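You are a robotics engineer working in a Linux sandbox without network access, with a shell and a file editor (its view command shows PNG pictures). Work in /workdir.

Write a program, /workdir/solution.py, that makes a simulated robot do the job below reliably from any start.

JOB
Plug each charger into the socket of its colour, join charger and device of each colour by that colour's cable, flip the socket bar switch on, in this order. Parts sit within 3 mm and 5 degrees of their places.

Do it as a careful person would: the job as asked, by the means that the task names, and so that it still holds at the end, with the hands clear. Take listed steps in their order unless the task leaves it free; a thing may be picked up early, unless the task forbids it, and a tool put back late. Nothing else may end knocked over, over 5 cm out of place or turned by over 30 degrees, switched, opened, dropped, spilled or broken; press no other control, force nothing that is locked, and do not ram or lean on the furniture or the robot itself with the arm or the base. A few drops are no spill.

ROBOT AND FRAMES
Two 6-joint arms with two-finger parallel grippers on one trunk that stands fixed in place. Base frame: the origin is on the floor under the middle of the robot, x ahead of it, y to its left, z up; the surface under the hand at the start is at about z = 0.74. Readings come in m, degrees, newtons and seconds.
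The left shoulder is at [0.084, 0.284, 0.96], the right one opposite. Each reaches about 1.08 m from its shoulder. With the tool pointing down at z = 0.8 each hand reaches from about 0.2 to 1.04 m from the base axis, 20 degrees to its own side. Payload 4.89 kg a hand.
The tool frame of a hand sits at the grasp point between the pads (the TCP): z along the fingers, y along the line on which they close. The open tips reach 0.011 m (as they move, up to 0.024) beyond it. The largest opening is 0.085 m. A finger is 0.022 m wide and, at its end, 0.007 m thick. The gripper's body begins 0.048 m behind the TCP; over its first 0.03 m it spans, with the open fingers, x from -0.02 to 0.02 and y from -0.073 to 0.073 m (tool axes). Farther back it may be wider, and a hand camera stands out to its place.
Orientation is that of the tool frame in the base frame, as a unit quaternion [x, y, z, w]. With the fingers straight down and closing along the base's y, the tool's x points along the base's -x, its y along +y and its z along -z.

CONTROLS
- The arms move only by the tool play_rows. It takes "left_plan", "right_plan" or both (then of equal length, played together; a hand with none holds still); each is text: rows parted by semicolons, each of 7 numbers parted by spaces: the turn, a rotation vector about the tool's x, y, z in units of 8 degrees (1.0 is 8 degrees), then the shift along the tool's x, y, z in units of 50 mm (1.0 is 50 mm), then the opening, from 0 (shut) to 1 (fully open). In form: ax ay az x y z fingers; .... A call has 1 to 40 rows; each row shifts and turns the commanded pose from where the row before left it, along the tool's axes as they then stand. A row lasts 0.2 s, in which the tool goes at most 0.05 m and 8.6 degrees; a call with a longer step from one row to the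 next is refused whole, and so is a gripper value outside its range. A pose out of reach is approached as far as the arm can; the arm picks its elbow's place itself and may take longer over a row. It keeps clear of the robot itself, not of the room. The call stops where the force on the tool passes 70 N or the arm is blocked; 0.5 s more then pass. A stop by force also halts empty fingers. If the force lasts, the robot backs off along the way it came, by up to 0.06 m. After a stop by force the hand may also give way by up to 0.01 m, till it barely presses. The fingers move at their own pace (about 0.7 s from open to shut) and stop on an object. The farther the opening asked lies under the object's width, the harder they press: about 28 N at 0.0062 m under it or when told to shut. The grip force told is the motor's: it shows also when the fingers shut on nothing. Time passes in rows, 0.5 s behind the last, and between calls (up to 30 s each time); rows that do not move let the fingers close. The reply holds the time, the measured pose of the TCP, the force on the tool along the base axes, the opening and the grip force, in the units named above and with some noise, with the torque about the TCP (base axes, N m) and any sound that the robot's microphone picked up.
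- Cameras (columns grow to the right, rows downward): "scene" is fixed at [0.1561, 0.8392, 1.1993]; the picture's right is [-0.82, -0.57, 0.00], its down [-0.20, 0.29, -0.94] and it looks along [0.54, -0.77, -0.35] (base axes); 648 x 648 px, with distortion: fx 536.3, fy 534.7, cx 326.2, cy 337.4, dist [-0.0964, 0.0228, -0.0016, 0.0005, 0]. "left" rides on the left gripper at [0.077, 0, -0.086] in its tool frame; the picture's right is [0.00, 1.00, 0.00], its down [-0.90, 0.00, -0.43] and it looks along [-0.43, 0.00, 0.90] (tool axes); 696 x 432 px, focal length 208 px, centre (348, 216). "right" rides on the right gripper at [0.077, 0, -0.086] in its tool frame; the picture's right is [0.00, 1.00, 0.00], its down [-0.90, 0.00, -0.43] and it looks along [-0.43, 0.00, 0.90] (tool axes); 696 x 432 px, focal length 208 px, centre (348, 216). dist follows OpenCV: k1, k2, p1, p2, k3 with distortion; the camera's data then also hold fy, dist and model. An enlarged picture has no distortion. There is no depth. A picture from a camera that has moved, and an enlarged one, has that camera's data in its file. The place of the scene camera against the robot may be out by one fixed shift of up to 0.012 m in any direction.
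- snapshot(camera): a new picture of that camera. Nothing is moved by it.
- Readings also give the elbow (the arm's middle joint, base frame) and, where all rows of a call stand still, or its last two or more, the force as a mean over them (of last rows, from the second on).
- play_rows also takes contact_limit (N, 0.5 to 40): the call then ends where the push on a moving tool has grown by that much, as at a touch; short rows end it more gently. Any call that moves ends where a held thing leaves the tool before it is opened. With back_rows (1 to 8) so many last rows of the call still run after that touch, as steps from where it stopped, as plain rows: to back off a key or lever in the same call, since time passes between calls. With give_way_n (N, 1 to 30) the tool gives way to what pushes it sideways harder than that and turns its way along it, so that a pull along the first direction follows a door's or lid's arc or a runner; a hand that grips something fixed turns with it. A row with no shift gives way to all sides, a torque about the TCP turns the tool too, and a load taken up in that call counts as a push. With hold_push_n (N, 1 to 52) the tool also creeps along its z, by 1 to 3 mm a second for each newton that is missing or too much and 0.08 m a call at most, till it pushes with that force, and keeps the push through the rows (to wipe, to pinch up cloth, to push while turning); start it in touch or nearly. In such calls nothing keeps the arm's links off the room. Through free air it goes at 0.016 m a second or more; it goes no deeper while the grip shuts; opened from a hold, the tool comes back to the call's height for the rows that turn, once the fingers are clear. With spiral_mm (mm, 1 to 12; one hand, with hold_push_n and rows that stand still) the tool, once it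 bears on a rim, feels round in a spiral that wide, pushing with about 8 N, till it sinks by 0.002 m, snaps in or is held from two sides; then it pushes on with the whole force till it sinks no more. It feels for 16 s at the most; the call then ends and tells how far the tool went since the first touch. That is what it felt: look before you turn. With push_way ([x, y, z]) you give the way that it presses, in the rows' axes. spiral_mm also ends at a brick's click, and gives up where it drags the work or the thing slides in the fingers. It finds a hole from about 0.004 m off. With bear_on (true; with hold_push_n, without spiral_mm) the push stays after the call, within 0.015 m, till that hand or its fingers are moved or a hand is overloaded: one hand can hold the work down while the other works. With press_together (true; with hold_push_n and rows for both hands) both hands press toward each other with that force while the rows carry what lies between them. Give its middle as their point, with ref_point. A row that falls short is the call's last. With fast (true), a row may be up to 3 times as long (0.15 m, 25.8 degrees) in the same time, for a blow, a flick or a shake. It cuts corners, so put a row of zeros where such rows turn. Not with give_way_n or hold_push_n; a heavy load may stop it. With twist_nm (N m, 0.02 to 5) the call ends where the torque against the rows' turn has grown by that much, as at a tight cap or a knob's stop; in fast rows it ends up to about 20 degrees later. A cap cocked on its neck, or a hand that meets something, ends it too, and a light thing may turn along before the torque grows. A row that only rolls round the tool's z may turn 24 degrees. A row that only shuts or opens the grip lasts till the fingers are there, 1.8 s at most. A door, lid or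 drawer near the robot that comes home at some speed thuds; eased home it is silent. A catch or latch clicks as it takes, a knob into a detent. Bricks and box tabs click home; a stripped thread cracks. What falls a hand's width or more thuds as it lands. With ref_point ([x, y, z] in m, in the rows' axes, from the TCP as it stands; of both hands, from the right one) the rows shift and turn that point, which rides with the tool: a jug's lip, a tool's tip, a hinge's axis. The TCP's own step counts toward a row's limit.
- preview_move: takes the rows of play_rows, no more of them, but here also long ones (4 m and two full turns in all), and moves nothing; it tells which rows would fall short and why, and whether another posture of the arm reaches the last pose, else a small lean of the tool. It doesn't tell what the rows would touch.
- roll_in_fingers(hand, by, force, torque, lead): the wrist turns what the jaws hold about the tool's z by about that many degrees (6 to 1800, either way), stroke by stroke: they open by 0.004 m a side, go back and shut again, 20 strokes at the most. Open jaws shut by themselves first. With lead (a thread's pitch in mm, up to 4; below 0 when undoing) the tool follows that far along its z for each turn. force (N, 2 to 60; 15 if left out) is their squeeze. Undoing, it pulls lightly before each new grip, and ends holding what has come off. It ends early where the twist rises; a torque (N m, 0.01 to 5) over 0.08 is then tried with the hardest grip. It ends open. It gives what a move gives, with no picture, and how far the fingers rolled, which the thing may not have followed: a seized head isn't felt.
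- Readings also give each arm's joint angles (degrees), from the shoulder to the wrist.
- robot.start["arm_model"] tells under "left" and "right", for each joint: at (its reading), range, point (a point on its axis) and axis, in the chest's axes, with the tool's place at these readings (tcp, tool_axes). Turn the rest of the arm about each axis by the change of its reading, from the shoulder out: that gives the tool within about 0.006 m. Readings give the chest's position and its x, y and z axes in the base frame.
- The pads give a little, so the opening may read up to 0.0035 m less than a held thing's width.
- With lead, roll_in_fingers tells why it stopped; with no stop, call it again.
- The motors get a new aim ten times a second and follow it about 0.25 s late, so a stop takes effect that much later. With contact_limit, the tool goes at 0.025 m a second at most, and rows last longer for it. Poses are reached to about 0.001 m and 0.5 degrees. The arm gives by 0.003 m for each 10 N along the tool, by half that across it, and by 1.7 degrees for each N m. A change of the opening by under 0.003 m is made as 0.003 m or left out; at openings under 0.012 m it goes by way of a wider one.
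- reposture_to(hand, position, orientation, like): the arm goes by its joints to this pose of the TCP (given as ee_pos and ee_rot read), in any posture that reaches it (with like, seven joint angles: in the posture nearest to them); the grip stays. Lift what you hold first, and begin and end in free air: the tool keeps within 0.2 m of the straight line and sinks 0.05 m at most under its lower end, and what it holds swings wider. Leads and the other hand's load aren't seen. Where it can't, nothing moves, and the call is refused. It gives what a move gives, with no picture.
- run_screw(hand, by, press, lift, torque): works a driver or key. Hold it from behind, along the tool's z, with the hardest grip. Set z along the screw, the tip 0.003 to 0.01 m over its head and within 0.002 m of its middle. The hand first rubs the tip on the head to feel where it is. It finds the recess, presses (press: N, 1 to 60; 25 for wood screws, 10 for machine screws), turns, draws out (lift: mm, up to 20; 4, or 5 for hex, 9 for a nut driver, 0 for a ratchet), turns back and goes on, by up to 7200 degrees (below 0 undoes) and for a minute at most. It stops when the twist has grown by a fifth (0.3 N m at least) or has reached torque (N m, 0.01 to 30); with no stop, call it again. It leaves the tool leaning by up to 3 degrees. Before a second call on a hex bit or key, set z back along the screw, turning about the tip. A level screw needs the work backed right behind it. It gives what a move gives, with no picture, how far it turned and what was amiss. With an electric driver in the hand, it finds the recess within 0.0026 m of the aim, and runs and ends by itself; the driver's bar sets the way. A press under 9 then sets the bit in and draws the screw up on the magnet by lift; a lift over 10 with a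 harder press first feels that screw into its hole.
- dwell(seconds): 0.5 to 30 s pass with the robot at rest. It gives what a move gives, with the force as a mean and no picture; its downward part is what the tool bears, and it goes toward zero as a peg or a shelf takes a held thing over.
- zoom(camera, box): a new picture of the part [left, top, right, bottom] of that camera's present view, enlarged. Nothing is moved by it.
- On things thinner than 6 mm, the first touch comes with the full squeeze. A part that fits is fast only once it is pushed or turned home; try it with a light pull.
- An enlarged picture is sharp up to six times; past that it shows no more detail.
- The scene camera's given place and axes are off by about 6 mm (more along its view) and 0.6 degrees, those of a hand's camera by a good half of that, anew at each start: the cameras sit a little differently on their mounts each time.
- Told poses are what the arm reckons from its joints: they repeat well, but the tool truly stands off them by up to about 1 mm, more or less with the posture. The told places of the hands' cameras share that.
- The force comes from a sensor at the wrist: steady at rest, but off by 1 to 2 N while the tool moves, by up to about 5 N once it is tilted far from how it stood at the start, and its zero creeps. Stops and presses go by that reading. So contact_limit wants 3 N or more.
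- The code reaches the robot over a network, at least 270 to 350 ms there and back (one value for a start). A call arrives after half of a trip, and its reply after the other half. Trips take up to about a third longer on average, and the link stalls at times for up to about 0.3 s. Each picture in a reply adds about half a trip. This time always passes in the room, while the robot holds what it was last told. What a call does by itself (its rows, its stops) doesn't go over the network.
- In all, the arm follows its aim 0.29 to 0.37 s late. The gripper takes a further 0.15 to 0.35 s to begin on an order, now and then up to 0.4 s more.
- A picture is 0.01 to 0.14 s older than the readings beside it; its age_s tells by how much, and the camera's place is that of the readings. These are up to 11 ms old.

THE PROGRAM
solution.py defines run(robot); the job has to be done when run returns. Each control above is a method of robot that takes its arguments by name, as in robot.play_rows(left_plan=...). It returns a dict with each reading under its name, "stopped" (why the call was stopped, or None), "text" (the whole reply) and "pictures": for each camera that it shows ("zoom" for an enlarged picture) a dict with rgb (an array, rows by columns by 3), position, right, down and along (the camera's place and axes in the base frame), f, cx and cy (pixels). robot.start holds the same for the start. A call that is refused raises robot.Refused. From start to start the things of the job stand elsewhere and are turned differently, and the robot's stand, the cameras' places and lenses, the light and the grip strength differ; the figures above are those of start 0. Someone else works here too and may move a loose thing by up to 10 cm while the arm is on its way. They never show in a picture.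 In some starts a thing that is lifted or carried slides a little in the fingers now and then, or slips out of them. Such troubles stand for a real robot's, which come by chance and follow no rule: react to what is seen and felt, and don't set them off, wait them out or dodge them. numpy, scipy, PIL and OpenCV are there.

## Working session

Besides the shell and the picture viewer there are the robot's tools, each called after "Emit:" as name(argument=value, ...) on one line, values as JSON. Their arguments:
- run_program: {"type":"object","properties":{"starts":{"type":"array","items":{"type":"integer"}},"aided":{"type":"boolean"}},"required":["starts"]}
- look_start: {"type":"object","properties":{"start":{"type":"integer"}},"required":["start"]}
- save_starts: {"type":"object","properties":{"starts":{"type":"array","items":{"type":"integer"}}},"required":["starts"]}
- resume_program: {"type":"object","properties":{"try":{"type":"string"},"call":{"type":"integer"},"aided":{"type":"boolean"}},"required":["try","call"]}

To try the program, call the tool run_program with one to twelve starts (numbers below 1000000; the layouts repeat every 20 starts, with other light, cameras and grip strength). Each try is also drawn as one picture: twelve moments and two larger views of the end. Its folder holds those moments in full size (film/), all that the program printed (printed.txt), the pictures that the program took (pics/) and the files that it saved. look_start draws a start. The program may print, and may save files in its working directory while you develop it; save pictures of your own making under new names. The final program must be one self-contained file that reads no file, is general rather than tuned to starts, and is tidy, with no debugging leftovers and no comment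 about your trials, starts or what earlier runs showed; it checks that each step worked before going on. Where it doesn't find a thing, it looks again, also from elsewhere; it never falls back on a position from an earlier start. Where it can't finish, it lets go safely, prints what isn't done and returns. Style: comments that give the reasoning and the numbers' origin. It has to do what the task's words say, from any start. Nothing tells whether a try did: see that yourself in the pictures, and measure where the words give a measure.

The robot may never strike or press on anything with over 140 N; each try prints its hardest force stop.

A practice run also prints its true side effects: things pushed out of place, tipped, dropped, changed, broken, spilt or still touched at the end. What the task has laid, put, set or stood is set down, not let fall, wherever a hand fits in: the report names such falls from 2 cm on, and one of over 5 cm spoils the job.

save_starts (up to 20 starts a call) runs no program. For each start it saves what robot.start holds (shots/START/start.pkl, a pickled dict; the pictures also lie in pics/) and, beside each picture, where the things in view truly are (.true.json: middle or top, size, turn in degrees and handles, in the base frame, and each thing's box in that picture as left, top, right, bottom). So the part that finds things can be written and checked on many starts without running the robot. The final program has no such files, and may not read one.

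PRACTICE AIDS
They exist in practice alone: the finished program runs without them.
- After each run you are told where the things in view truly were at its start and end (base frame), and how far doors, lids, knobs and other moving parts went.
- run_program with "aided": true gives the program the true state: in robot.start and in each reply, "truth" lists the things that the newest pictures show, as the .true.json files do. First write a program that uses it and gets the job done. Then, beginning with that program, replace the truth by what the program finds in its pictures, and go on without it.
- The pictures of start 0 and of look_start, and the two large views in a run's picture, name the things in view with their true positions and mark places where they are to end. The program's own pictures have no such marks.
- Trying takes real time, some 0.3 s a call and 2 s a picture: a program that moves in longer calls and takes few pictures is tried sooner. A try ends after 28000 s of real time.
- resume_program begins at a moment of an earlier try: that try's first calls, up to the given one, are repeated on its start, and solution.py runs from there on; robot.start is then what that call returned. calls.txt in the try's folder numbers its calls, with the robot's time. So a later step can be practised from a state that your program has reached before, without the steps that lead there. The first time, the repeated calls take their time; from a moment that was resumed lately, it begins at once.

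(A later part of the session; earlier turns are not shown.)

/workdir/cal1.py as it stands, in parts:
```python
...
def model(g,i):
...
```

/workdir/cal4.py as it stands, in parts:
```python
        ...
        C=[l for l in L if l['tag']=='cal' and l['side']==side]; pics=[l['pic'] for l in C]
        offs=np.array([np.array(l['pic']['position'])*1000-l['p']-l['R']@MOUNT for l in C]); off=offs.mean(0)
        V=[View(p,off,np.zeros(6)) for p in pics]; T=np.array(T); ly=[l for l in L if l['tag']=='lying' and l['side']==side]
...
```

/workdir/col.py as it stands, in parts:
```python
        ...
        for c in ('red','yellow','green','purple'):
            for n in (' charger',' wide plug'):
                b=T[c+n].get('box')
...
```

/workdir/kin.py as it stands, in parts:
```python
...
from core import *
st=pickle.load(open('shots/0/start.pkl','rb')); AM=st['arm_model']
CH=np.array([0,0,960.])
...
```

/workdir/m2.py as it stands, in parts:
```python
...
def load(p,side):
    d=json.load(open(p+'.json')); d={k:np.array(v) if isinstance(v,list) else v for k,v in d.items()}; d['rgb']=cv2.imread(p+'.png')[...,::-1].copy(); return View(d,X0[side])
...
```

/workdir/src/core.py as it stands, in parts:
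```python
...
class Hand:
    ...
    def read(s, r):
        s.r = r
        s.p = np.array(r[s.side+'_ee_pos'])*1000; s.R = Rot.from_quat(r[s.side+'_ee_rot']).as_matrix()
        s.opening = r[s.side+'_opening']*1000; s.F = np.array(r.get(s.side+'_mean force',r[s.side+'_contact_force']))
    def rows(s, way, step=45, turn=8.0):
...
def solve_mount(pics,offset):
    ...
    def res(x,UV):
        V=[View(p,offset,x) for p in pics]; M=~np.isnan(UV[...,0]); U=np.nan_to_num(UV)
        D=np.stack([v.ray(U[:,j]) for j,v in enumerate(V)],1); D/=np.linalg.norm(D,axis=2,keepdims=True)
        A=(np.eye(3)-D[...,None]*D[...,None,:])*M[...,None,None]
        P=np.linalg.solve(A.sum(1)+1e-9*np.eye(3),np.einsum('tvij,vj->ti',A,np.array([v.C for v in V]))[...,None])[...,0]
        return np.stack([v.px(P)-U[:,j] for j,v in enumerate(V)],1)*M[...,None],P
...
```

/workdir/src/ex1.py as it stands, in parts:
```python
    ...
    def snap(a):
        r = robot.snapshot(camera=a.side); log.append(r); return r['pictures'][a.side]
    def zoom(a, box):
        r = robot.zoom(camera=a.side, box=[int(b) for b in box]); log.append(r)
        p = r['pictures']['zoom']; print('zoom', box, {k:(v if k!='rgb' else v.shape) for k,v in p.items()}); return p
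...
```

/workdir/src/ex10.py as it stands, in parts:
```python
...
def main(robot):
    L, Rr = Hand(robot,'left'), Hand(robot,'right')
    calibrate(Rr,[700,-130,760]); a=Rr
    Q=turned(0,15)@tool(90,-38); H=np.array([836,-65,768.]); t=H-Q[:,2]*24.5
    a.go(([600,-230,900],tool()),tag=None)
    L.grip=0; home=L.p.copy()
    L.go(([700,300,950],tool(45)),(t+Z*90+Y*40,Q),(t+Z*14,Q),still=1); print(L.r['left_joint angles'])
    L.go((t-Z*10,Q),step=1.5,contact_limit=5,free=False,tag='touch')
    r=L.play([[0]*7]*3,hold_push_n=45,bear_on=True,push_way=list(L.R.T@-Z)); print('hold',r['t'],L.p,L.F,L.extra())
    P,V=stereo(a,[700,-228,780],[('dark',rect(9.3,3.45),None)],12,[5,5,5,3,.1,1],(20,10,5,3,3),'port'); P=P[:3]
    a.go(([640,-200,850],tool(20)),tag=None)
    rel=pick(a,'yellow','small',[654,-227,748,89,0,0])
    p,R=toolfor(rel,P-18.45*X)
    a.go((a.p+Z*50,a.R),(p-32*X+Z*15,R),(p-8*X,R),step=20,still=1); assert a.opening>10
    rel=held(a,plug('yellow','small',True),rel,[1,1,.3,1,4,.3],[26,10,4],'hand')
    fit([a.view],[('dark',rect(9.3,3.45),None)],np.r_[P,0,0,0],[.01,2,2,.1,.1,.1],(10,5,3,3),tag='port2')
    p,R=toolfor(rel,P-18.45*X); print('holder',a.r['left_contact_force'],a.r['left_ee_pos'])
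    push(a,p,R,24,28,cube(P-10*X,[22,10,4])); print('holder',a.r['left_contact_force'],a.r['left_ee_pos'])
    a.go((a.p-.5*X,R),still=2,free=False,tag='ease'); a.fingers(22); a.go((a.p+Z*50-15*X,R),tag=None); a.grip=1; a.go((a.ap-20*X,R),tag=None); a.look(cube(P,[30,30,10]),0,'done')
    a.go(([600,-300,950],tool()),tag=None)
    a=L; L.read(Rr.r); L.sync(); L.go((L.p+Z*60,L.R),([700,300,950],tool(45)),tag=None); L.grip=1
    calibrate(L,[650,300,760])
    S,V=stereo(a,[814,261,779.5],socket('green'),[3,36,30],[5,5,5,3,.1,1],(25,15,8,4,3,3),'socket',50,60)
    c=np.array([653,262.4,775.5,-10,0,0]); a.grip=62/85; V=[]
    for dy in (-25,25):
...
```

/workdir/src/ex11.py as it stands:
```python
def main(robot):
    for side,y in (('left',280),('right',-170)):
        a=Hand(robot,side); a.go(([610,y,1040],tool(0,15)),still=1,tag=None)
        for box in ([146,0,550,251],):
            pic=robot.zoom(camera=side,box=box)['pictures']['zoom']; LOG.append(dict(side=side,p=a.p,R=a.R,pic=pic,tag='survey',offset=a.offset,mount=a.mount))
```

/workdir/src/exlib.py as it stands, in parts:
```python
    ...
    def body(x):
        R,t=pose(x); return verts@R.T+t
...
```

View /workdir/v/a.png

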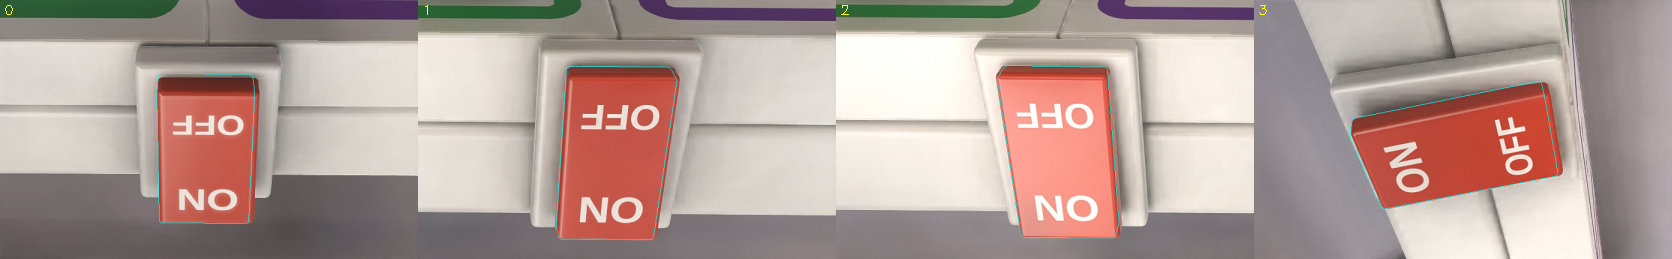

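```bash
cd /workdir; python3 -c "
import pickle; s=pickle.load(open('shots/3/start.pkl','rb')); print([k for k in s]); print(s['chest position'] if 'chest position' in s else ''); print(s['arm_model']['right']['point'],s['arm_model']['right']['axis'])
import numpy as np
print(np.array([pickle.load(open('shots/%d/start.pkl'%i,'rb'))['chest position'] for i in range(20)]).std(0))"
cat > src/sol.py <<'E'
"""Plug in the chargers, cable each to the device of its colour, and switch the socket bar on.

Everything is found with the two hand cameras: first roughly by colour, then closely by fitting
a thing's outline to two pictures taken from either side of it. The left hand serves the socket
bar. The devices lie on a loose board, so one hand holds that down while the other pushes a plug in.

Units are mm, degrees and newtons, in the base frame. A pose is [x, y, z, yaw, pitch, roll]; a
plug points along its own x, and a port's x leads into it.
"""
import pickle  #D
from collections import namedtuple

import cv2
import numpy as np
from scipy import ndimage
from scipy.optimize import least_squares
from scipy.spatial.transform import Rotation

X, Y, Z = np.eye(3)
LOG = []  #D
np.set_printoptions(precision=1, suppress=True, linewidth=200)  #D

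# The robot, from its data sheet and its arm model.
DOWN = np.diag([-1.0, 1.0, -1.0])         # tool axes with the fingers straight down
CAMERA = np.array([77.0, 0.0, -86.0])     # a hand camera's place in the tool frame
CAMERA_AXES = np.array([[0, -0.9025, -0.4307], [1, 0, 0], [0, -0.4307, 0.9025]])
FOCAL, PICTURE = 208.0, np.array([696, 432])
FINGERTIP = 24.0                          # how far nearly shut fingers reach beyond the TCP
OPEN = 85.0
STIFFNESS = 3.2                           # N per mm that the arm gives to a level push

# Heights of the parts over the desk. They only start a search; each is measured before a touch.
DESK = 740.0
BOARD_TOP = DESK + 28
SOCKET_LEVEL = DESK + 39.5
TALLEST_DEVICE = DESK + 62
CLEAR = DESK + 120                        # a TCP this high takes the fingertips over everything
MAP_CORNER = np.array([250, -700])        # plans of the desk: one pixel a mm, from this corner
MAP_SIZE = (850, 1400)

# Ranges of hue, and least saturation, once the picture's colour cast is taken out.
HUES = {"red": (-18, 16, 0.30), "yellow": (39, 70, 0.35), "green": (100, 170, 0.18),
        "purple": (252, 310, 0.20), "wood": (18, 39, 0.28)}
# Weights of R, G and B that set each colour off from grey.
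TINTS = {"red": (1, -0.5, -0.5), "yellow": (0.6, 0.4, -1), "green": (-0.8, 1, -0.2),
         "purple": (0.2, -1, 0.8)}
COLOURS = tuple(TINTS)

# The parts' own sizes. body and nose (prongs or metal shell): length, width, height; level: the
# usual height of its middle where it lies; slot: the opening it goes into; push: a third more
# than it takes to snap it home.
Kind = namedtuple("Kind", "name body rounding nose level slot push")
CHARGER = Kind("charger", (56.5, 40.1, 27.1), 5.0, (15.8, 14.0, 6.3), DESK + 35, None, 28)
WIDE = Kind("wide plug", (23.5, 16.1, 9.0), 2.5, (10.0, 12.0, 4.6), DESK + 8, (12.5, 5.1), 28)
SMALL = Kind("small plug", (23.5, 12.6, 8.1), 2.5, (6.7, 7.5, 2.6), DESK + 8, (9.3, 3.45), 20)
ROCKER = Kind("rocker", (39.0, 21.0, 5.5), 0.8, None, DESK + 81, None, None)


class Trouble(Exception):
    """A step did not work out; the message says what was seen or felt."""


# ---------------------------------------------------------------- geometry

def turned(yaw=0.0, pitch=0.0, roll=0.0):
    """Axes turned by these angles; a pitch above zero lifts the x axis."""
    return Rotation.from_euler("ZYX", [yaw, -pitch, roll], degrees=True).as_matrix()


def angles(axes):
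    return Rotation.from_matrix(axes).as_euler("ZYX", degrees=True) * [1, -1, 1]


def tool(yaw=0.0, pitch=0.0, roll=0.0):
    """Tool axes, fingers down and the camera behind; a pitch above zero swings them forward."""
    return turned(yaw, pitch, roll) @ DOWN


def level(point, yaw=0.0):
    return np.r_[point[:3], yaw, 0.0, 0.0]


def placed(points, pose):
    return np.asarray(points, float) @ turned(*pose[3:]).T + pose[:3]


def shifted(pose, ahead=0.0, left=0.0, up=0.0):
    return np.r_[pose[:3] + turned(pose[3]) @ [ahead, left, up], pose[3:]]


def wrapped(angle):
    return (angle + 180) % 360 - 180


def distance(a, b):
    return np.linalg.norm(a[:2] - b[:2])


def grid(spans, step):
    """All points of a grid that reaches so far to both sides along each axis."""
    axes = [np.arange(-int(span / step), int(span / step) + 1) * step for span in spans]
    return np.stack(np.meshgrid(*axes, indexing="ij"), -1).reshape(-1, len(spans))


def corners(half):
    return np.array([[i, j, k] for i in (-1, 1) for j in (-1, 1) for k in (-1, 1)]) * half


def tip(kind):
    """How far the end of the nose stands ahead of the body's middle."""
    return kind.body[0] / 2 + kind.nose[0]


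# ---------------------------------------------------------------- pictures

class View:
    """A hand camera's picture with its geometry, corrected for how the camera really sits."""

    def __init__(self, picture, offset, mount, cast):
        self.picture, self.cast = picture, cast
        self.focal = picture["f"]
        self.centre = np.array([picture["cx"], picture["cy"]]) - 0.5
        told = np.array([picture["right"], picture["down"], picture["along"]]).T
        told = Rotation.from_matrix(told).as_matrix()
        self.eye = np.array(picture["position"]) * 1000 - offset + told @ mount[:3]
        self.axes = told @ Rotation.from_rotvec(mount[3:] / 1000).as_matrix()
        self.layers = {}

    def pixel(self, points):
        seen = (np.asarray(points) - self.eye) @ self.axes
        return self.centre + self.focal * seen[..., :2] / seen[..., 2:]

    def ray(self, pixels):
        flat = (np.asarray(pixels) - self.centre) / self.focal
        return np.concatenate([flat, np.ones_like(flat[..., :1])], -1) @ self.axes.T

    def layer(self, name):
        """How strongly each pixel shows a colour, is 'not' that colour, or is dark.

        All are ratios to the brightness, so that shade and exposure matter little."""
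        if name not in self.layers:
            rgb = cv2.GaussianBlur(self.picture["rgb"].astype(np.float32), (0, 0), 0.9)
            brightness = rgb.mean(2) + 15
            if name in ("dark", "metal"):
                self.layers[name] = -60 * np.log(brightness)
            elif name.startswith("not "):
                self.layers[name] = -self.layer(name[4:])
            else:
                self.layers[name] = 100 * (rgb @ np.float32(TINTS[name])) / brightness
        return self.layers[name]

    def mask(self, colour):
        if "hsv" not in self.layers:
            rgb = cv2.GaussianBlur(self.picture["rgb"].astype(np.float32), (0, 0), 0.7)
            self.layers["hsv"] = cv2.cvtColor(rgb / np.float32(255 * self.cast), cv2.COLOR_RGB2HSV)
        hue, saturation, value = cv2.split(self.layers["hsv"])
        low, high, least = HUES[colour]
        inside = ((hue - low) % 360 < high - low) & (saturation > least) & (value > 0.1)
        return inside.astype(np.float32)

    @staticmethod
    def sample(image, pixels):
        column, row = np.moveaxis(np.rint(pixels).astype(int), -1, 0)
        return image[row.clip(0, image.shape[0] - 1), column.clip(0, image.shape[1] - 1)]

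    def plan(self, image, z, corner=MAP_CORNER, size=MAP_SIZE, scale=1.0):
        """An image of this view laid onto the level plane z: columns along x, rows along y."""
        lens = np.array([[self.focal, 0, self.centre[0]], [0, self.focal, self.centre[1]], Z])
        warp = lens @ self.axes.T @ np.c_[scale * X, scale * Y, np.r_[corner, z] - self.eye]
        return cv2.warpPerspective(image, warp, size, flags=cv2.INTER_LINEAR | cv2.WARP_INVERSE_MAP)

    def edges(self, name, pixels, normals, reach):
        """Along each normal, the place within reach where a layer falls most steeply."""
        steps = np.arange(-reach - 1, reach + 1.01, 0.25)
        across = normals[:, None] * steps[:, None]
        along = (normals[:, ::-1] * [-1, 1])[:, None] * np.arange(-2, 3)[:, None]
        places = pixels[:, None, None] + across[:, :, None] + along[:, None]
        profile = ndimage.map_coordinates(self.layer(name), [places[..., 1], places[..., 0]],
                                          order=1, cval=np.nan).mean(2)
        fall = -4 * ndimage.gaussian_filter1d(np.nan_to_num(profile), 3, order=1, mode="nearest")
        if name == "metal":               # bright or dark, by what it mirrors
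            fall = abs(fall)
        peak = fall.argmax(1).clip(1, len(steps) - 2)
        before, top, after = (fall[np.arange(len(peak)), peak + k] for k in (-1, 0, 1))
        found = ~np.isnan(profile).any(1) & (abs(steps[peak]) < reach + 0.3) & (top > 1)
        offset = steps[peak] + (before - after) / (8 * (before - 2 * top + after) - 1e-9)
        return pixels + normals * offset[:, None], found


def colour_cast(rgb):
    """The tint of the room's grey things, which fill most of a wide picture."""
    rgb = rgb.reshape(-1, 3).astype(float)
    brightness = rgb.mean(1)
    grey = (np.ptp(rgb, axis=1) < 0.25 * rgb.max(1)) & (brightness > 40) & (brightness < 235)
    return np.median(rgb[grey] / brightness[grey, None], 0)


# ---------------------------------------------------------------- outlines of things

# One convex piece of a thing: the layer it shows in, its vertices, and which of its outline counts.
Part = namedtuple("Part", "layer vertices counts", defaults=[None])


def rounded_box(size, radius, chamfer):
    length, width, height = size
    arc = np.linspace(0, np.pi / 2, 5)
    return np.array([(end * (length / 2 - back),
                      side * (width / 2 - radius + (radius - inset) * np.cos(a)),
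                      top * (height / 2 - radius + (radius - inset) * np.sin(a)))
                     for end in (-1, 1) for back, inset in ((0, chamfer), (chamfer, 0))
                     for side in (-1, 1) for top in (-1, 1) for a in arc])


def upright(width, height):
    return corners([0, width / 2, height / 2])[:4]


def shape(colour, kind, held=False):
    if kind in (CHARGER, ROCKER):
        return [Part(colour, rounded_box(kind.body, kind.rounding, kind.rounding / 4))]

    def body_counts(points):
        # The cable hides the middle of the rear edge, and the pads hide the sides.
        x, y = points[:, 0], points[:, 1]
        return ((x > -10) | (abs(y) > 3.4)) & ((abs(x) > 10.5) | (not held))

    front = kind.body[0] / 2
    shell = rounded_box(kind.nose, 1.0 if kind is SMALL else 0.1, 0.05)
    return [Part(colour, rounded_box(kind.body, kind.rounding, 0.4), body_counts),
            Part("metal", shell + (front + kind.nose[0] / 2) * X,
                 lambda points: points[:, 0] > front + 3.5)]


def port_shape(colour, kind):
    if kind is not CHARGER:
        return [Part("dark", upright(*kind.slot))]

    def straight(points):
        return (abs(points[:, 1]) < 21) | (abs(points[:, 2]) < 15)

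    # A socket has a coloured frame with round corners, 5.3 mm wide.
    return [Part(colour, upright(63.0, 51.7), straight),
            Part("not " + colour, upright(52.4, 41.1), straight)]


def outline(view, part, pose, gap=4):
    """Points of a part along its outline in a view, with their outward normals in the picture."""
    pixels = view.pixel(placed(part.vertices, pose))
    hull = cv2.convexHull(pixels.astype(np.float32), returnPoints=False)[:, 0]
    points, normals = [], []
    for i, j in zip(hull, np.roll(hull, -1)):
        side = pixels[j] - pixels[i]
        count = int(np.linalg.norm(side) / gap)
        for k in range(count):
            normal = side[::-1] * [1, -1] / np.linalg.norm(side)
            normals.append(normal * np.sign(normal @ (pixels[i] - pixels[hull].mean(0))))
            points.append(part.vertices[i] + (part.vertices[j] - part.vertices[i]) * (k + 0.5) / count)
    points, normals = np.reshape(points, (-1, 3)), np.reshape(normals, (-1, 2))
    counts = part.counts(points) if part.counts else slice(None)
    return points[counts], normals[counts]


def search(views, parts, poses, shifts, band=3):
    """Of these poses with each of these shifts, the one with most contrast across the outline.

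    Each side weighs the same, or a long dark line would pass for a slot."""
    best, best_score = None, -np.inf
    for pose in poses:
        score = np.zeros(len(shifts))
        for view in views:
            moved = view.pixel(pose[:3] + shifts) - view.pixel(pose[:3])
            for part in parts:
                points, normals = outline(view, part, pose, gap=6)
                pixels = view.pixel(placed(points, pose)) + moved[:, None]
                layer = cv2.GaussianBlur(view.layer(part.layer), (0, 0), band / 3)
                contrast = np.tanh((view.sample(layer, pixels - band * normals)
                                    - view.sample(layer, pixels + band * normals)) / 20)
                side = np.rint(np.arctan2(*normals.T) / (np.pi / 2)).astype(int) % 4
                weights = 1 / np.bincount(side)[side]
                score += abs(contrast) @ weights / 2 if part.layer == "metal" else contrast @ weights
        if score.max() > best_score:
            best, best_score = np.r_[pose[:3] + shifts[score.argmax()], pose[3:]], score.max()
    return best


def fit(views, parts, pose, leeway, reaches=(8, 5, 3, 3), tag=None):
    """Pull a pose onto the edges in the pictures; leeway is how freely each of its numbers goes.

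    Returns the pose and the share of its outline that then lies on an edge."""
    start, leeway = np.array(pose, float), np.array(leeway, float)
    for reach in reaches:
        matches, total = [], 0
        for view in views:
            for part in parts:
                points, normals = outline(view, part, pose)
                if len(points):
                    edge, found = view.edges(part.layer, view.pixel(placed(points, pose)),
                                             normals, reach)
                    matches.append((view, points[found], normals[found], edge[found]))
                    total += len(points)

        def misses(trial):
            axes = turned(*trial[3:])
            off = [((view.pixel(points @ axes.T + trial[:3]) - edge) * normals).sum(1)
                   for view, points, normals, edge in matches]
            return np.concatenate(off + [0.7 * (trial - start) / leeway])

        result = least_squares(misses, pose, loss="cauchy", f_scale=max(0.6, reach / 5),
                               x_scale=np.minimum(leeway, 1), max_nfev=40)
        pose = result.x
    support = (abs(result.fun[:-6]) < 1.5).sum() / max(total, 1)
    if tag: draw(tag, views, parts, pose, matches, support)  #D
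    return pose, support


def draw(tag, views, parts, pose, matches, support):  #D
    print("   fit", len(LOG), tag, pose, "%.2f" % support)  #D
    ims = {id(v): v.picture["rgb"][..., ::-1].copy() for v in views}  #D
    for v in views:  #D
        for part in parts:  #D
            hull = cv2.convexHull(v.pixel(placed(part.vertices, pose)).astype(np.float32))  #D
            cv2.polylines(ims[id(v)], [(hull * 16).astype(np.int32)], True, (255, 255, 0), 1, cv2.LINE_AA, 4)  #D
    for v, _, _, edge in matches:  #D
        for u in edge: cv2.circle(ims[id(v)], tuple(np.rint(u).astype(int)), 1, (0, 0, 255), -1)  #D
    cv2.imwrite("fit_%03d_%s.jpg" % (len(LOG), tag), np.hstack(list(ims.values())))  #D
#D
#D
# ---------------------------------------------------------------- finding things by colour

def disc(diameter):
    return cv2.getStructuringElement(cv2.MORPH_ELLIPSE, (diameter, diameter))


def patches(view, colour, z, thinnest, gaps=1):
    """Patches of a colour on the plane z, thin lines left out: (pose, length, width) of each."""
    plan = (view.plan(view.mask(colour), z) > 0.5).astype(np.uint8)
    plan = cv2.morphologyEx(plan, cv2.MORPH_CLOSE, disc(gaps))
    contours = cv2.findContours(cv2.morphologyEx(plan, cv2.MORPH_OPEN, disc(thinnest)),
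                                cv2.RETR_EXTERNAL, cv2.CHAIN_APPROX_SIMPLE)[0]
    for contour in contours:
        middle, (length, width), yaw = cv2.minAreaRect(contour)
        if width > length:
            length, width, yaw = width, length, yaw + 90
        yield level(np.r_[middle + MAP_CORNER, z], wrapped(yaw)), length + 1, width + 1


def middle_of_things(view):
    """The middle of the stretch of desk that the coloured things take up, or None."""
    coloured = sum(view.mask(colour) for colour in COLOURS)
    places = np.argwhere(view.plan(coloured, BOARD_TOP) > 0.5)[:, ::-1] + MAP_CORNER
    return np.percentile(places, [1, 99], axis=0).mean(0) if len(places) > 2000 else None


# The devices' board: the middle of its top, heading away from the robot, and its half sizes.
Board = namedtuple("Board", "pose half")


def find_board(view):
    for pose, length, width in patches(view, "wood", BOARD_TOP, 7, gaps=91):
        if 300 < length < 480 and 130 < width < 240:
            pose[3] = wrapped(2 * (pose[3] + 90)) / 2
            return Board(pose, np.array([width, length]) / 2)
    return None


def on_board(board, points, margin=0.0):
    local = (points[..., :2] - board.pose[:2]) @ turned(board.pose[3])[:2, :2]
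    return (abs(local) < board.half + margin).all(-1)


def find_device(view, board, colour):
    """The middle of a device's near lower edge; its port is in the face above that."""
    plan = (view.plan(view.mask(colour), BOARD_TOP) > 0.5).astype(np.uint8)
    places = np.argwhere(plan)
    plan[tuple(places[~on_board(board, places[:, ::-1] + MAP_CORNER, 5)].T)] = 0
    # A phone shows only a rim of colour, so a patch counts with all that it encloses.
    contours = cv2.findContours(plan, cv2.RETR_EXTERNAL, cv2.CHAIN_APPROX_NONE)[0]
    if not contours:
        return None
    rim = max(contours, key=lambda contour: cv2.contourArea(cv2.convexHull(contour)))
    solid = cv2.fillConvexPoly(np.zeros_like(plan), cv2.convexHull(rim), 1)
    axes = turned(board.pose[3])[:2, :2]
    local = (np.argwhere(solid)[:, ::-1] + MAP_CORNER) @ axes
    if len(local) < 1500:
        return None
    near = local[local[:, 0] < local[:, 0].min() + 12]
    front = axes @ [np.percentile(near[:, 0], 10), near[:, 1].mean()]
    return level(np.r_[front, BOARD_TOP + 10], board.pose[3])


def find_sockets(view):
    """Each colour's socket: a ring of that colour, upright, with none of it inside or outside."""
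    places = np.c_[grid((240, 420), 3.0), np.zeros(161 * 281)] + [0, 0, SOCKET_LEVEL]
    places[:, :2] += view.eye[:2] + [280, 0]
    ring = np.array([[0, y, z] for y in (-29, 29) for z in (-10, 10)]
                    + [[0, y, z] for y in (-14, 14) for z in (-23, 23)])
    pixels = [view.pixel(places[:, None] + size * ring) for size in (0.72, 1.0, 1.28)]
    sockets = {}
    for colour in COLOURS:
        inside, on, outside = (view.sample(view.layer(colour), p) for p in pixels)
        score = np.tanh((on - np.maximum(inside, outside)) / 10).mean(1)
        if score.max() > 0.65:
            sockets[colour] = places[score.argmax()]
        if DEBUG_FIND: print("   socket", colour, places[score.argmax()], "%.2f" % score.max(), "next %.2f" % score[np.linalg.norm(places - places[score.argmax()], axis=1) > 30].max())  #D
    if len(sockets) < len(COLOURS):
        return {}
    row = np.array(list(sockets.values()))
    yaw = -np.degrees(np.arctan(np.polyfit(row[:, 1], row[:, 0], 1)[0]))
    return {colour: level(place, yaw) for colour, place in sockets.items()}


DEBUG_FIND = False  #D
def spot(view, colour, kind):
    """Rough poses of all things of this colour and kind that lie in a view."""
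    length, width, height = kind.body
    plug = kind in (WIDE, SMALL)
    found = []
    # Cables are 4 mm thick and the lettering 3 mm; seen at a slant, a thing's sides add to its size.
    for pose, long, short in patches(view, colour, kind.level, 9 if plug else 15, 1 if plug else 5):
        if not (0.75 * length < long < 1.2 * length + 1.3 * height
                and 0.7 * width < short < 1.2 * width + 1.3 * height):
            continue
        ways = [level(pose, wrapped(pose[3] + turn)) for turn in (0, 180, 90, 270)]
        if plug:
            # The cable leaves at the rear. Wide and small plugs differ in their outline.
            rear = grid((4, 2, 0), 1.0) - (long / 2 + 5) * X
            mask = view.mask(colour)
            pose = max(ways, key=lambda way: view.sample(mask, view.pixel(placed(rear, way))).sum())
            fits = {k: fit([view], shape(colour, k), pose, [5, 5, 3, 10, 0.1, 0.1])
                    for k in (WIDE, SMALL)}
            if DEBUG_FIND: print("   plug", colour, pose, long, short, [(k.name, f[0], round(f[1], 2)) for k, f in fits.items()])  #D
            if max(fits, key=lambda k: fits[k][1]) is kind:
                found.append(fits[kind][0])
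        elif kind is CHARGER:
            # The prongs make stripes ahead of the body.
            def stripes(way):
                ahead = grid((3, 11, 0), 1.0) + [length / 2 + 10, 0, 3]
                shade = view.sample(view.layer("dark"), view.pixel(placed(ahead, way)))
                return abs(np.diff(shade.reshape(7, -1).mean(0))).sum()

            ways = [fit([view], shape(colour, kind), way, [5, 5, 3, 10, 0.1, 0.1], (16, 8, 4))[0]
                    for way in ways[:2]]
            if DEBUG_FIND: print("   charger", colour, ways[0], long, short, [round(stripes(w)) for w in ways])  #D
            found.append(max(ways, key=stripes))
        else:
            found.append(min(ways[:2], key=lambda way: abs(way[3])))
    return found


# ---------------------------------------------------------------- how a camera sits

def match_features(views, target):
    """Pixels of the same spots in all views (NaN where unseen), matched on plans of the desk."""
    scale, half = 0.45, np.array([110, 170])
    corner, size = target[:2] - half, tuple(int(n) for n in 2 * half / scale)
    sift = cv2.SIFT_create(3000, contrastThreshold=0.004)
    features = []
    for view in views:
        grey = cv2.cvtColor(view.picture["rgb"], cv2.COLOR_RGB2GRAY)
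        plan = view.plan(grey, target[2], corner, size, scale)
        shown = cv2.erode(view.plan(np.full_like(grey, 255), target[2], corner, size, scale), disc(21))
        keys = list({key.pt: key for key in sift.detect(plan, shown)}.values())
        for key in keys:
            key.angle = 0                 # all plans lie the same way round
        keys, descriptors = sift.compute(plan, keys)
        if len(keys) < 20:
            raise Trouble("too little detail in the pictures to calibrate a camera")
        places = (np.array([key.pt for key in keys]) - 0.25) * scale + corner
        features.append((np.c_[places, np.full(len(keys), target[2])], descriptors))
    first, first_descriptors = features[0]
    tracks = np.full((len(first), len(views), 2), np.nan)
    tracks[:, 0] = views[0].pixel(first)
    for index in range(1, len(views)):
        places, descriptors = features[index]
        near = (np.linalg.norm(first[:, None] - places, axis=2) < 25).astype(np.uint8)
        for pair in cv2.BFMatcher().knnMatch(first_descriptors, descriptors, k=2, mask=near):
            if len(pair) == 2 and pair[0].distance < 0.75 * pair[1].distance:
                tracks[pair[0].queryIdx, index] = views[index].pixel(places[pair[0].trainIdx])
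    return tracks[(~np.isnan(tracks[..., 0])).sum(1) >= 2]


def solve_mount(pictures, offset, target):
    """The camera's shift (mm) and turn (mrad) on its mount that make the rays of each spot meet."""
    def views_with(mount):
        return [View(picture, offset, mount, None) for picture in pictures]

    def misses(mount, tracks):
        views, seen, pixels = views_with(mount), ~np.isnan(tracks[..., 0]), np.nan_to_num(tracks)
        rays = np.stack([view.ray(pixels[:, i]) for i, view in enumerate(views)], 1)
        rays /= np.linalg.norm(rays, axis=2, keepdims=True)
        across = (np.eye(3) - rays[..., None] * rays[..., None, :]) * seen[..., None, None]
        pull = np.einsum("tvij,vj->ti", across, [view.eye for view in views])
        spots = np.linalg.solve(across.sum(1) + 1e-9 * np.eye(3), pull[..., None])[..., 0]
        return (np.stack([view.pixel(spots) for view in views], 1) - pixels) * seen[..., None], spots

    mount = np.zeros(6)
    tracks = match_features(views_with(mount), target)
    # False matches are shed in rounds, as the pixels allowed shrink to the pictures' noise.
    for noise, allowed in ((4, 25), (2, 8), (1, 3), (0.5, 1.5), (0.3, 1.2)):
        off, spots = misses(mount, tracks)
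        good = tracks[(abs(off).max((1, 2)) < allowed) & (abs(spots[:, 2] - target[2]) < 60)]
        if len(good) < 30:
            raise Trouble("too few spots agree to calibrate a camera")
        mount = least_squares(lambda trial: np.r_[misses(trial, good)[0].ravel(), trial / 20],
                              mount, loss="cauchy", f_scale=noise).x
    print("   mount", mount, offset, (~np.isnan(good[..., 0])).sum(0))  #D
    return mount


# ---------------------------------------------------------------- a hand

class Hand:
    """One arm with its fingers and camera. Rows are steps, so it keeps the pose last aimed at."""

    def __init__(self, robot, side):
        self.robot, self.side, self.sign = robot, side, 1 if side == "left" else -1
        self.base = 1000 * (np.array(robot.start["chest position"])
                            + robot.start["arm_model"][side]["point"][0])
        self.read(robot.start)
        self.resync()
        self.asked = OPEN                 # the opening that the next rows ask for
        self.grip = None                  # a held thing's (axes, middle) in the tool frame
        self.mount, self.offsets, self.cast = np.zeros(6), [], None
        self.parked = False

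    def read(self, reply):
        self.reply = reply
        self.place = 1000 * np.array(reply[self.side + "_ee_pos"])
        self.axes = Rotation.from_quat(reply[self.side + "_ee_rot"]).as_matrix()
        self.opening = 1000 * reply[self.side + "_opening"]
        self.force = np.array(reply.get(self.side + "_mean force",
                                        reply[self.side + "_contact_force"]))

    def resync(self, loaded=False):
        """Take the aim from the readings; under load it lies beyond them by what the arm gives."""
        self.aim, self.samples = (self.place - loaded * self.force / STIFFNESS, self.axes), 1

    # The arm's links, from its model: 425 and 392 mm, bent by 25 degrees at least, span 795 mm;
    # the wrist adds 100 mm, stands 133 mm to the side and lies 242 mm behind the TCP.

    def beyond_reach(self, place, axes=DOWN):
        wrist = place - 242 * axes[:, 2] - self.base
        return np.hypot(wrist[..., 0], wrist[..., 1]) - 100 - np.sqrt(795 ** 2 - wrist[..., 2] ** 2)

    def facing(self, place):
        """The yaw at which the last joint is in the middle of its 350 degrees."""
        x, y = place[:2] - self.base[:2]
        return np.degrees(np.arctan2(y, x) + self.sign * np.arcsin(133 / max(np.hypot(x, y), 200)))

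    def can_turn(self, place, yaw):
        return abs(wrapped(yaw - self.facing(place))) < 165

    def rows(self, way, step):
        rows, (place, axes) = [], self.aim
        for goal, goal_axes in way:
            ends = []
            for p, a in ((place, axes), (goal, goal_axes)):
                yaw, pitch, roll = angles(a @ DOWN)
                ends.append(np.r_[p, self.facing(p) + wrapped(yaw - self.facing(p)), pitch, roll])
            change = ends[1] - ends[0]
            count = max(np.linalg.norm(change[:3]) / step, np.linalg.norm(change[3:]) / 7.5, 1)
            for pose in np.linspace(*ends, int(np.ceil(count)) + 1)[1:]:
                turn = Rotation.from_matrix(axes.T @ tool(*pose[3:])).as_rotvec(degrees=True)
                rows.append([*turn / 8, *axes.T @ (pose[:3] - place) / 50])
                place, axes = pose[:3], tool(*pose[3:])
        return rows

    def play(self, rows, **options):
        for first in range(0, len(rows), 40):
            plan = "; ".join(" ".join(f"{value:.5f}" for value in [*row, self.asked / OPEN])
                             for row in rows[first:first + 40])
            self.read(self.robot.play_rows(**{self.side + "_plan": plan}, **options))
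            self.parked = False
            self.note(options)  #D
            if self.reply["stopped"]:
                break
        if self.grip and self.opening < self.width - 4:
            self.grip = None
            self.resync()
            raise Trouble("it slipped out of the fingers")

    def note(self, options):  #D
        extra = [l[:170] for l in self.reply["text"].split("\n") if not l.startswith(("left_", "right_", "chest", "t:"))]  #D
        if options or extra: print("  ", self.side[0], "t", self.reply["t"], self.place, angles(self.axes @ DOWN), "F", self.force, "o %.1f" % self.opening, {k: v for k, v in options.items() if k != "push_way"}, extra)  #D
#D
    def go(self, *way, step=45, still=1, free=True):
        """Move through (place, axes) poses; free says that the hand is to end in free air."""
        self.play(self.rows(way, step) + [[0] * 6] * still)
        self.aim = way[-1]
        if self.reply["stopped"]:
            self.resync()
            raise Trouble(f"the {self.side} hand was stopped on its way")
        miss = self.place - self.aim[0]
        if free and np.linalg.norm(miss) > 2:
            print("   missed", self.side, self.aim[0], miss)  #D
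            self.resync()
        elif free:
            # Poses are reached to some 0.4 mm; the mean of the misses is the error of the aim kept.
            self.samples = min(self.samples + 1, 6)
            turn = Rotation.from_matrix(self.axes @ self.aim[1].T).as_rotvec() / self.samples
            self.aim = (self.aim[0] + miss / self.samples,
                        Rotation.from_rotvec(turn).as_matrix() @ self.aim[1])

    def travel(self, place, axes):
        """Take the empty hand over everything to a pose, or as near to it as the arm reaches."""
        outward = np.r_[place[:2] - self.base[:2], 0]
        place = place - max(self.beyond_reach(place, axes), 0) * outward / np.linalg.norm(outward)
        way = [(place, axes)]
        if distance(place, self.aim[0]) > 70:
            if place[2] < CLEAR:
                way.insert(0, (np.r_[place[:2], CLEAR], axes))
            if self.aim[0][2] < CLEAR:
                way.insert(0, (np.r_[self.aim[0][:2], CLEAR], self.aim[1]))
        self.go(*way)

    def park(self):
        """Draw back and up on the arm's own side, out of the other's way."""
        if not self.parked:
            self.travel(np.array([350, self.sign * 340, DESK + 270]), DOWN)
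            self.parked = True

    def touch(self, near, beyond, axes, force=5):
        """Go briskly to near and slowly on toward beyond; says whether something was met."""
        brisk, self.aim = self.rows([(near, axes)], 5), (near, axes)
        self.play(brisk + self.rows([(beyond, axes)], 1.2), contact_limit=force)
        self.resync()
        return bool(self.reply["stopped"])

    def press(self, way, force, seconds, **options):
        """Push along a way with a steady force; says whether something was heard to snap."""
        self.play([[0] * 6] * round(seconds / 0.2), hold_push_n=force,
                  push_way=[float(value) for value in self.axes.T @ way], **options)
        self.resync(loaded=True)
        return "snap" in self.reply["text"]

    def fingers(self, opening):
        self.asked = opening
        self.play([[0] * 6])

    def take_hold(self, pose, width):
        self.fingers(0)
        if abs(self.opening - width) > 1.6:   # wide and small plugs differ by 3.5 mm
            raise Trouble(f"the fingers closed to {self.opening:.1f} mm, not {width} mm")
        self.width = width
        self.regard_as_held(pose)

    def regard_as_held(self, pose):
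        self.grip = self.axes.T @ turned(*pose[3:]), self.axes.T @ (pose[:3] - self.place)

    def held_pose(self):
        return np.r_[self.place + self.axes @ self.grip[1], angles(self.axes @ self.grip[0])]

    def bringing(self, pose):
        """The tool's (place, axes) that put the held thing at a pose."""
        axes = turned(*pose[3:]) @ self.grip[0].T
        return pose[:3] - axes @ self.grip[1], axes

    def let_go(self):
        """Open by 4 mm a side, too little to meet a neighbour, and rise straight out."""
        self.grip = None
        self.fingers(min(self.opening + 8, OPEN))
        self.go((np.r_[self.place[:2], max(self.place[2], CLEAR)], self.axes))

    def look(self, points=None, box=(0, 0, *PICTURE), tag=""):
        """A picture enlarged to take in these points, six times at most; else of a box."""
        if points is not None:
            seen = (points - self.place - self.axes @ CAMERA) @ self.axes @ CAMERA_AXES - self.mount[:3]
            pixels = FOCAL * seen[:, :2] / seen[:, 2:] + PICTURE / 2
            half = PICTURE / 2 * np.clip((np.ptp(pixels, axis=0) / PICTURE).max(), 1 / 6, 1)
            middle = np.clip((pixels.min(0) + pixels.max(0)) / 2, half, PICTURE - half)
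            box = np.rint([*middle - half, *middle + half])
        picture = self.robot.zoom(camera=self.side, box=[int(v) for v in box])["pictures"]["zoom"]
        # The camera's told place has a small fixed offset from where the arm's readings put it.
        self.offsets.append(1000 * np.array(picture["position"]) - self.place - self.axes @ CAMERA)
        if self.cast is None:
            self.cast = colour_cast(picture["rgb"])
        LOG.append(dict(side=self.side, p=self.place, R=self.axes, pic=picture, tag=tag, offset=self.offset(), mount=self.mount, cast=self.cast, t=self.reply["t"]))  #D
        return View(picture, self.offset(), self.mount, self.cast)

    def offset(self):
        return np.median(self.offsets[:9], 0)

    def overlook(self, x, y, up=340):
        """A picture of the desk around (x, y) from high up, cut off short of the fingers."""
        self.asked = OPEN
        self.travel(np.array([x - up / 4, y, DESK + up]), tool(0, 15))
        return self.look(box=(146, 0, 550, 251), tag="survey")

    def calibrate(self, target):
        """The camera sits up to 8 mm off its told place. Six looks at one spot, turned about
        every axis, show by how much."""
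        self.asked, pictures = OPEN, []
        sight = np.array([-0.3, 0, 0.954])    # in the tool frame, clear of the fingers
        for shift, turn in (((0, 0), (0, 0, 0)), ((0, 70), (0, 0, 0)), ((0, 0), (35, 0, 20)),
                            ((-20, 0), (0, 22, 0)), ((0, 0), (-35, 0, -20)), ((-50, -40), (0, 0, 0))):
            axes = tool(*turn)
            self.travel(target + np.r_[shift, 0] - axes @ (250 * sight + CAMERA), axes)
            pictures.append(self.look(target + corners([70, 130, 0]), tag="cal").picture)
        self.mount = solve_mount(pictures, self.offset(), target)
E
```

```text
['stopped', 'text', 't', 'left_ee_pos', 'left_ee_rot', 'left_contact_force', 'left_ft_torque', 'left_opening', 'left_finger_force', 'left_joint angles', 'left_elbow', 'right_ee_pos', 'right_ee_rot', 'right_contact_force', 'right_ft_torque', 'right_opening', 'right_finger_force', 'right_joint angles', 'right_elbow', 'chest position', 'chest axes', 'pictures', 'arm_model']
[-0.0, 0.0, 0.9599]
[[0.06, -0.42, 0.0], [0.0361, -0.2841, 0.0], [0.0361, -0.2841, 0.0], [0.1185, -0.4026, 0.4206], [0.5014, -0.3353, 0.3702], [0.4794, -0.2102, 0.3702], [0.5778, -0.193, 0.27]] [[0.0, 0.0, 1.0], [-0.1731, 0.9849, 0.0], [0.0, 0.0, 0.0], [-0.1731, 0.9849, 0.0], [0.1731, -0.9849, 0.0], [-0.9849, -0.1731, 0.0014], [-0.0013, -0.0011, -1.0]]
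[1.01365675e-04 7.68114575e-05 9.20597632e-05]
```

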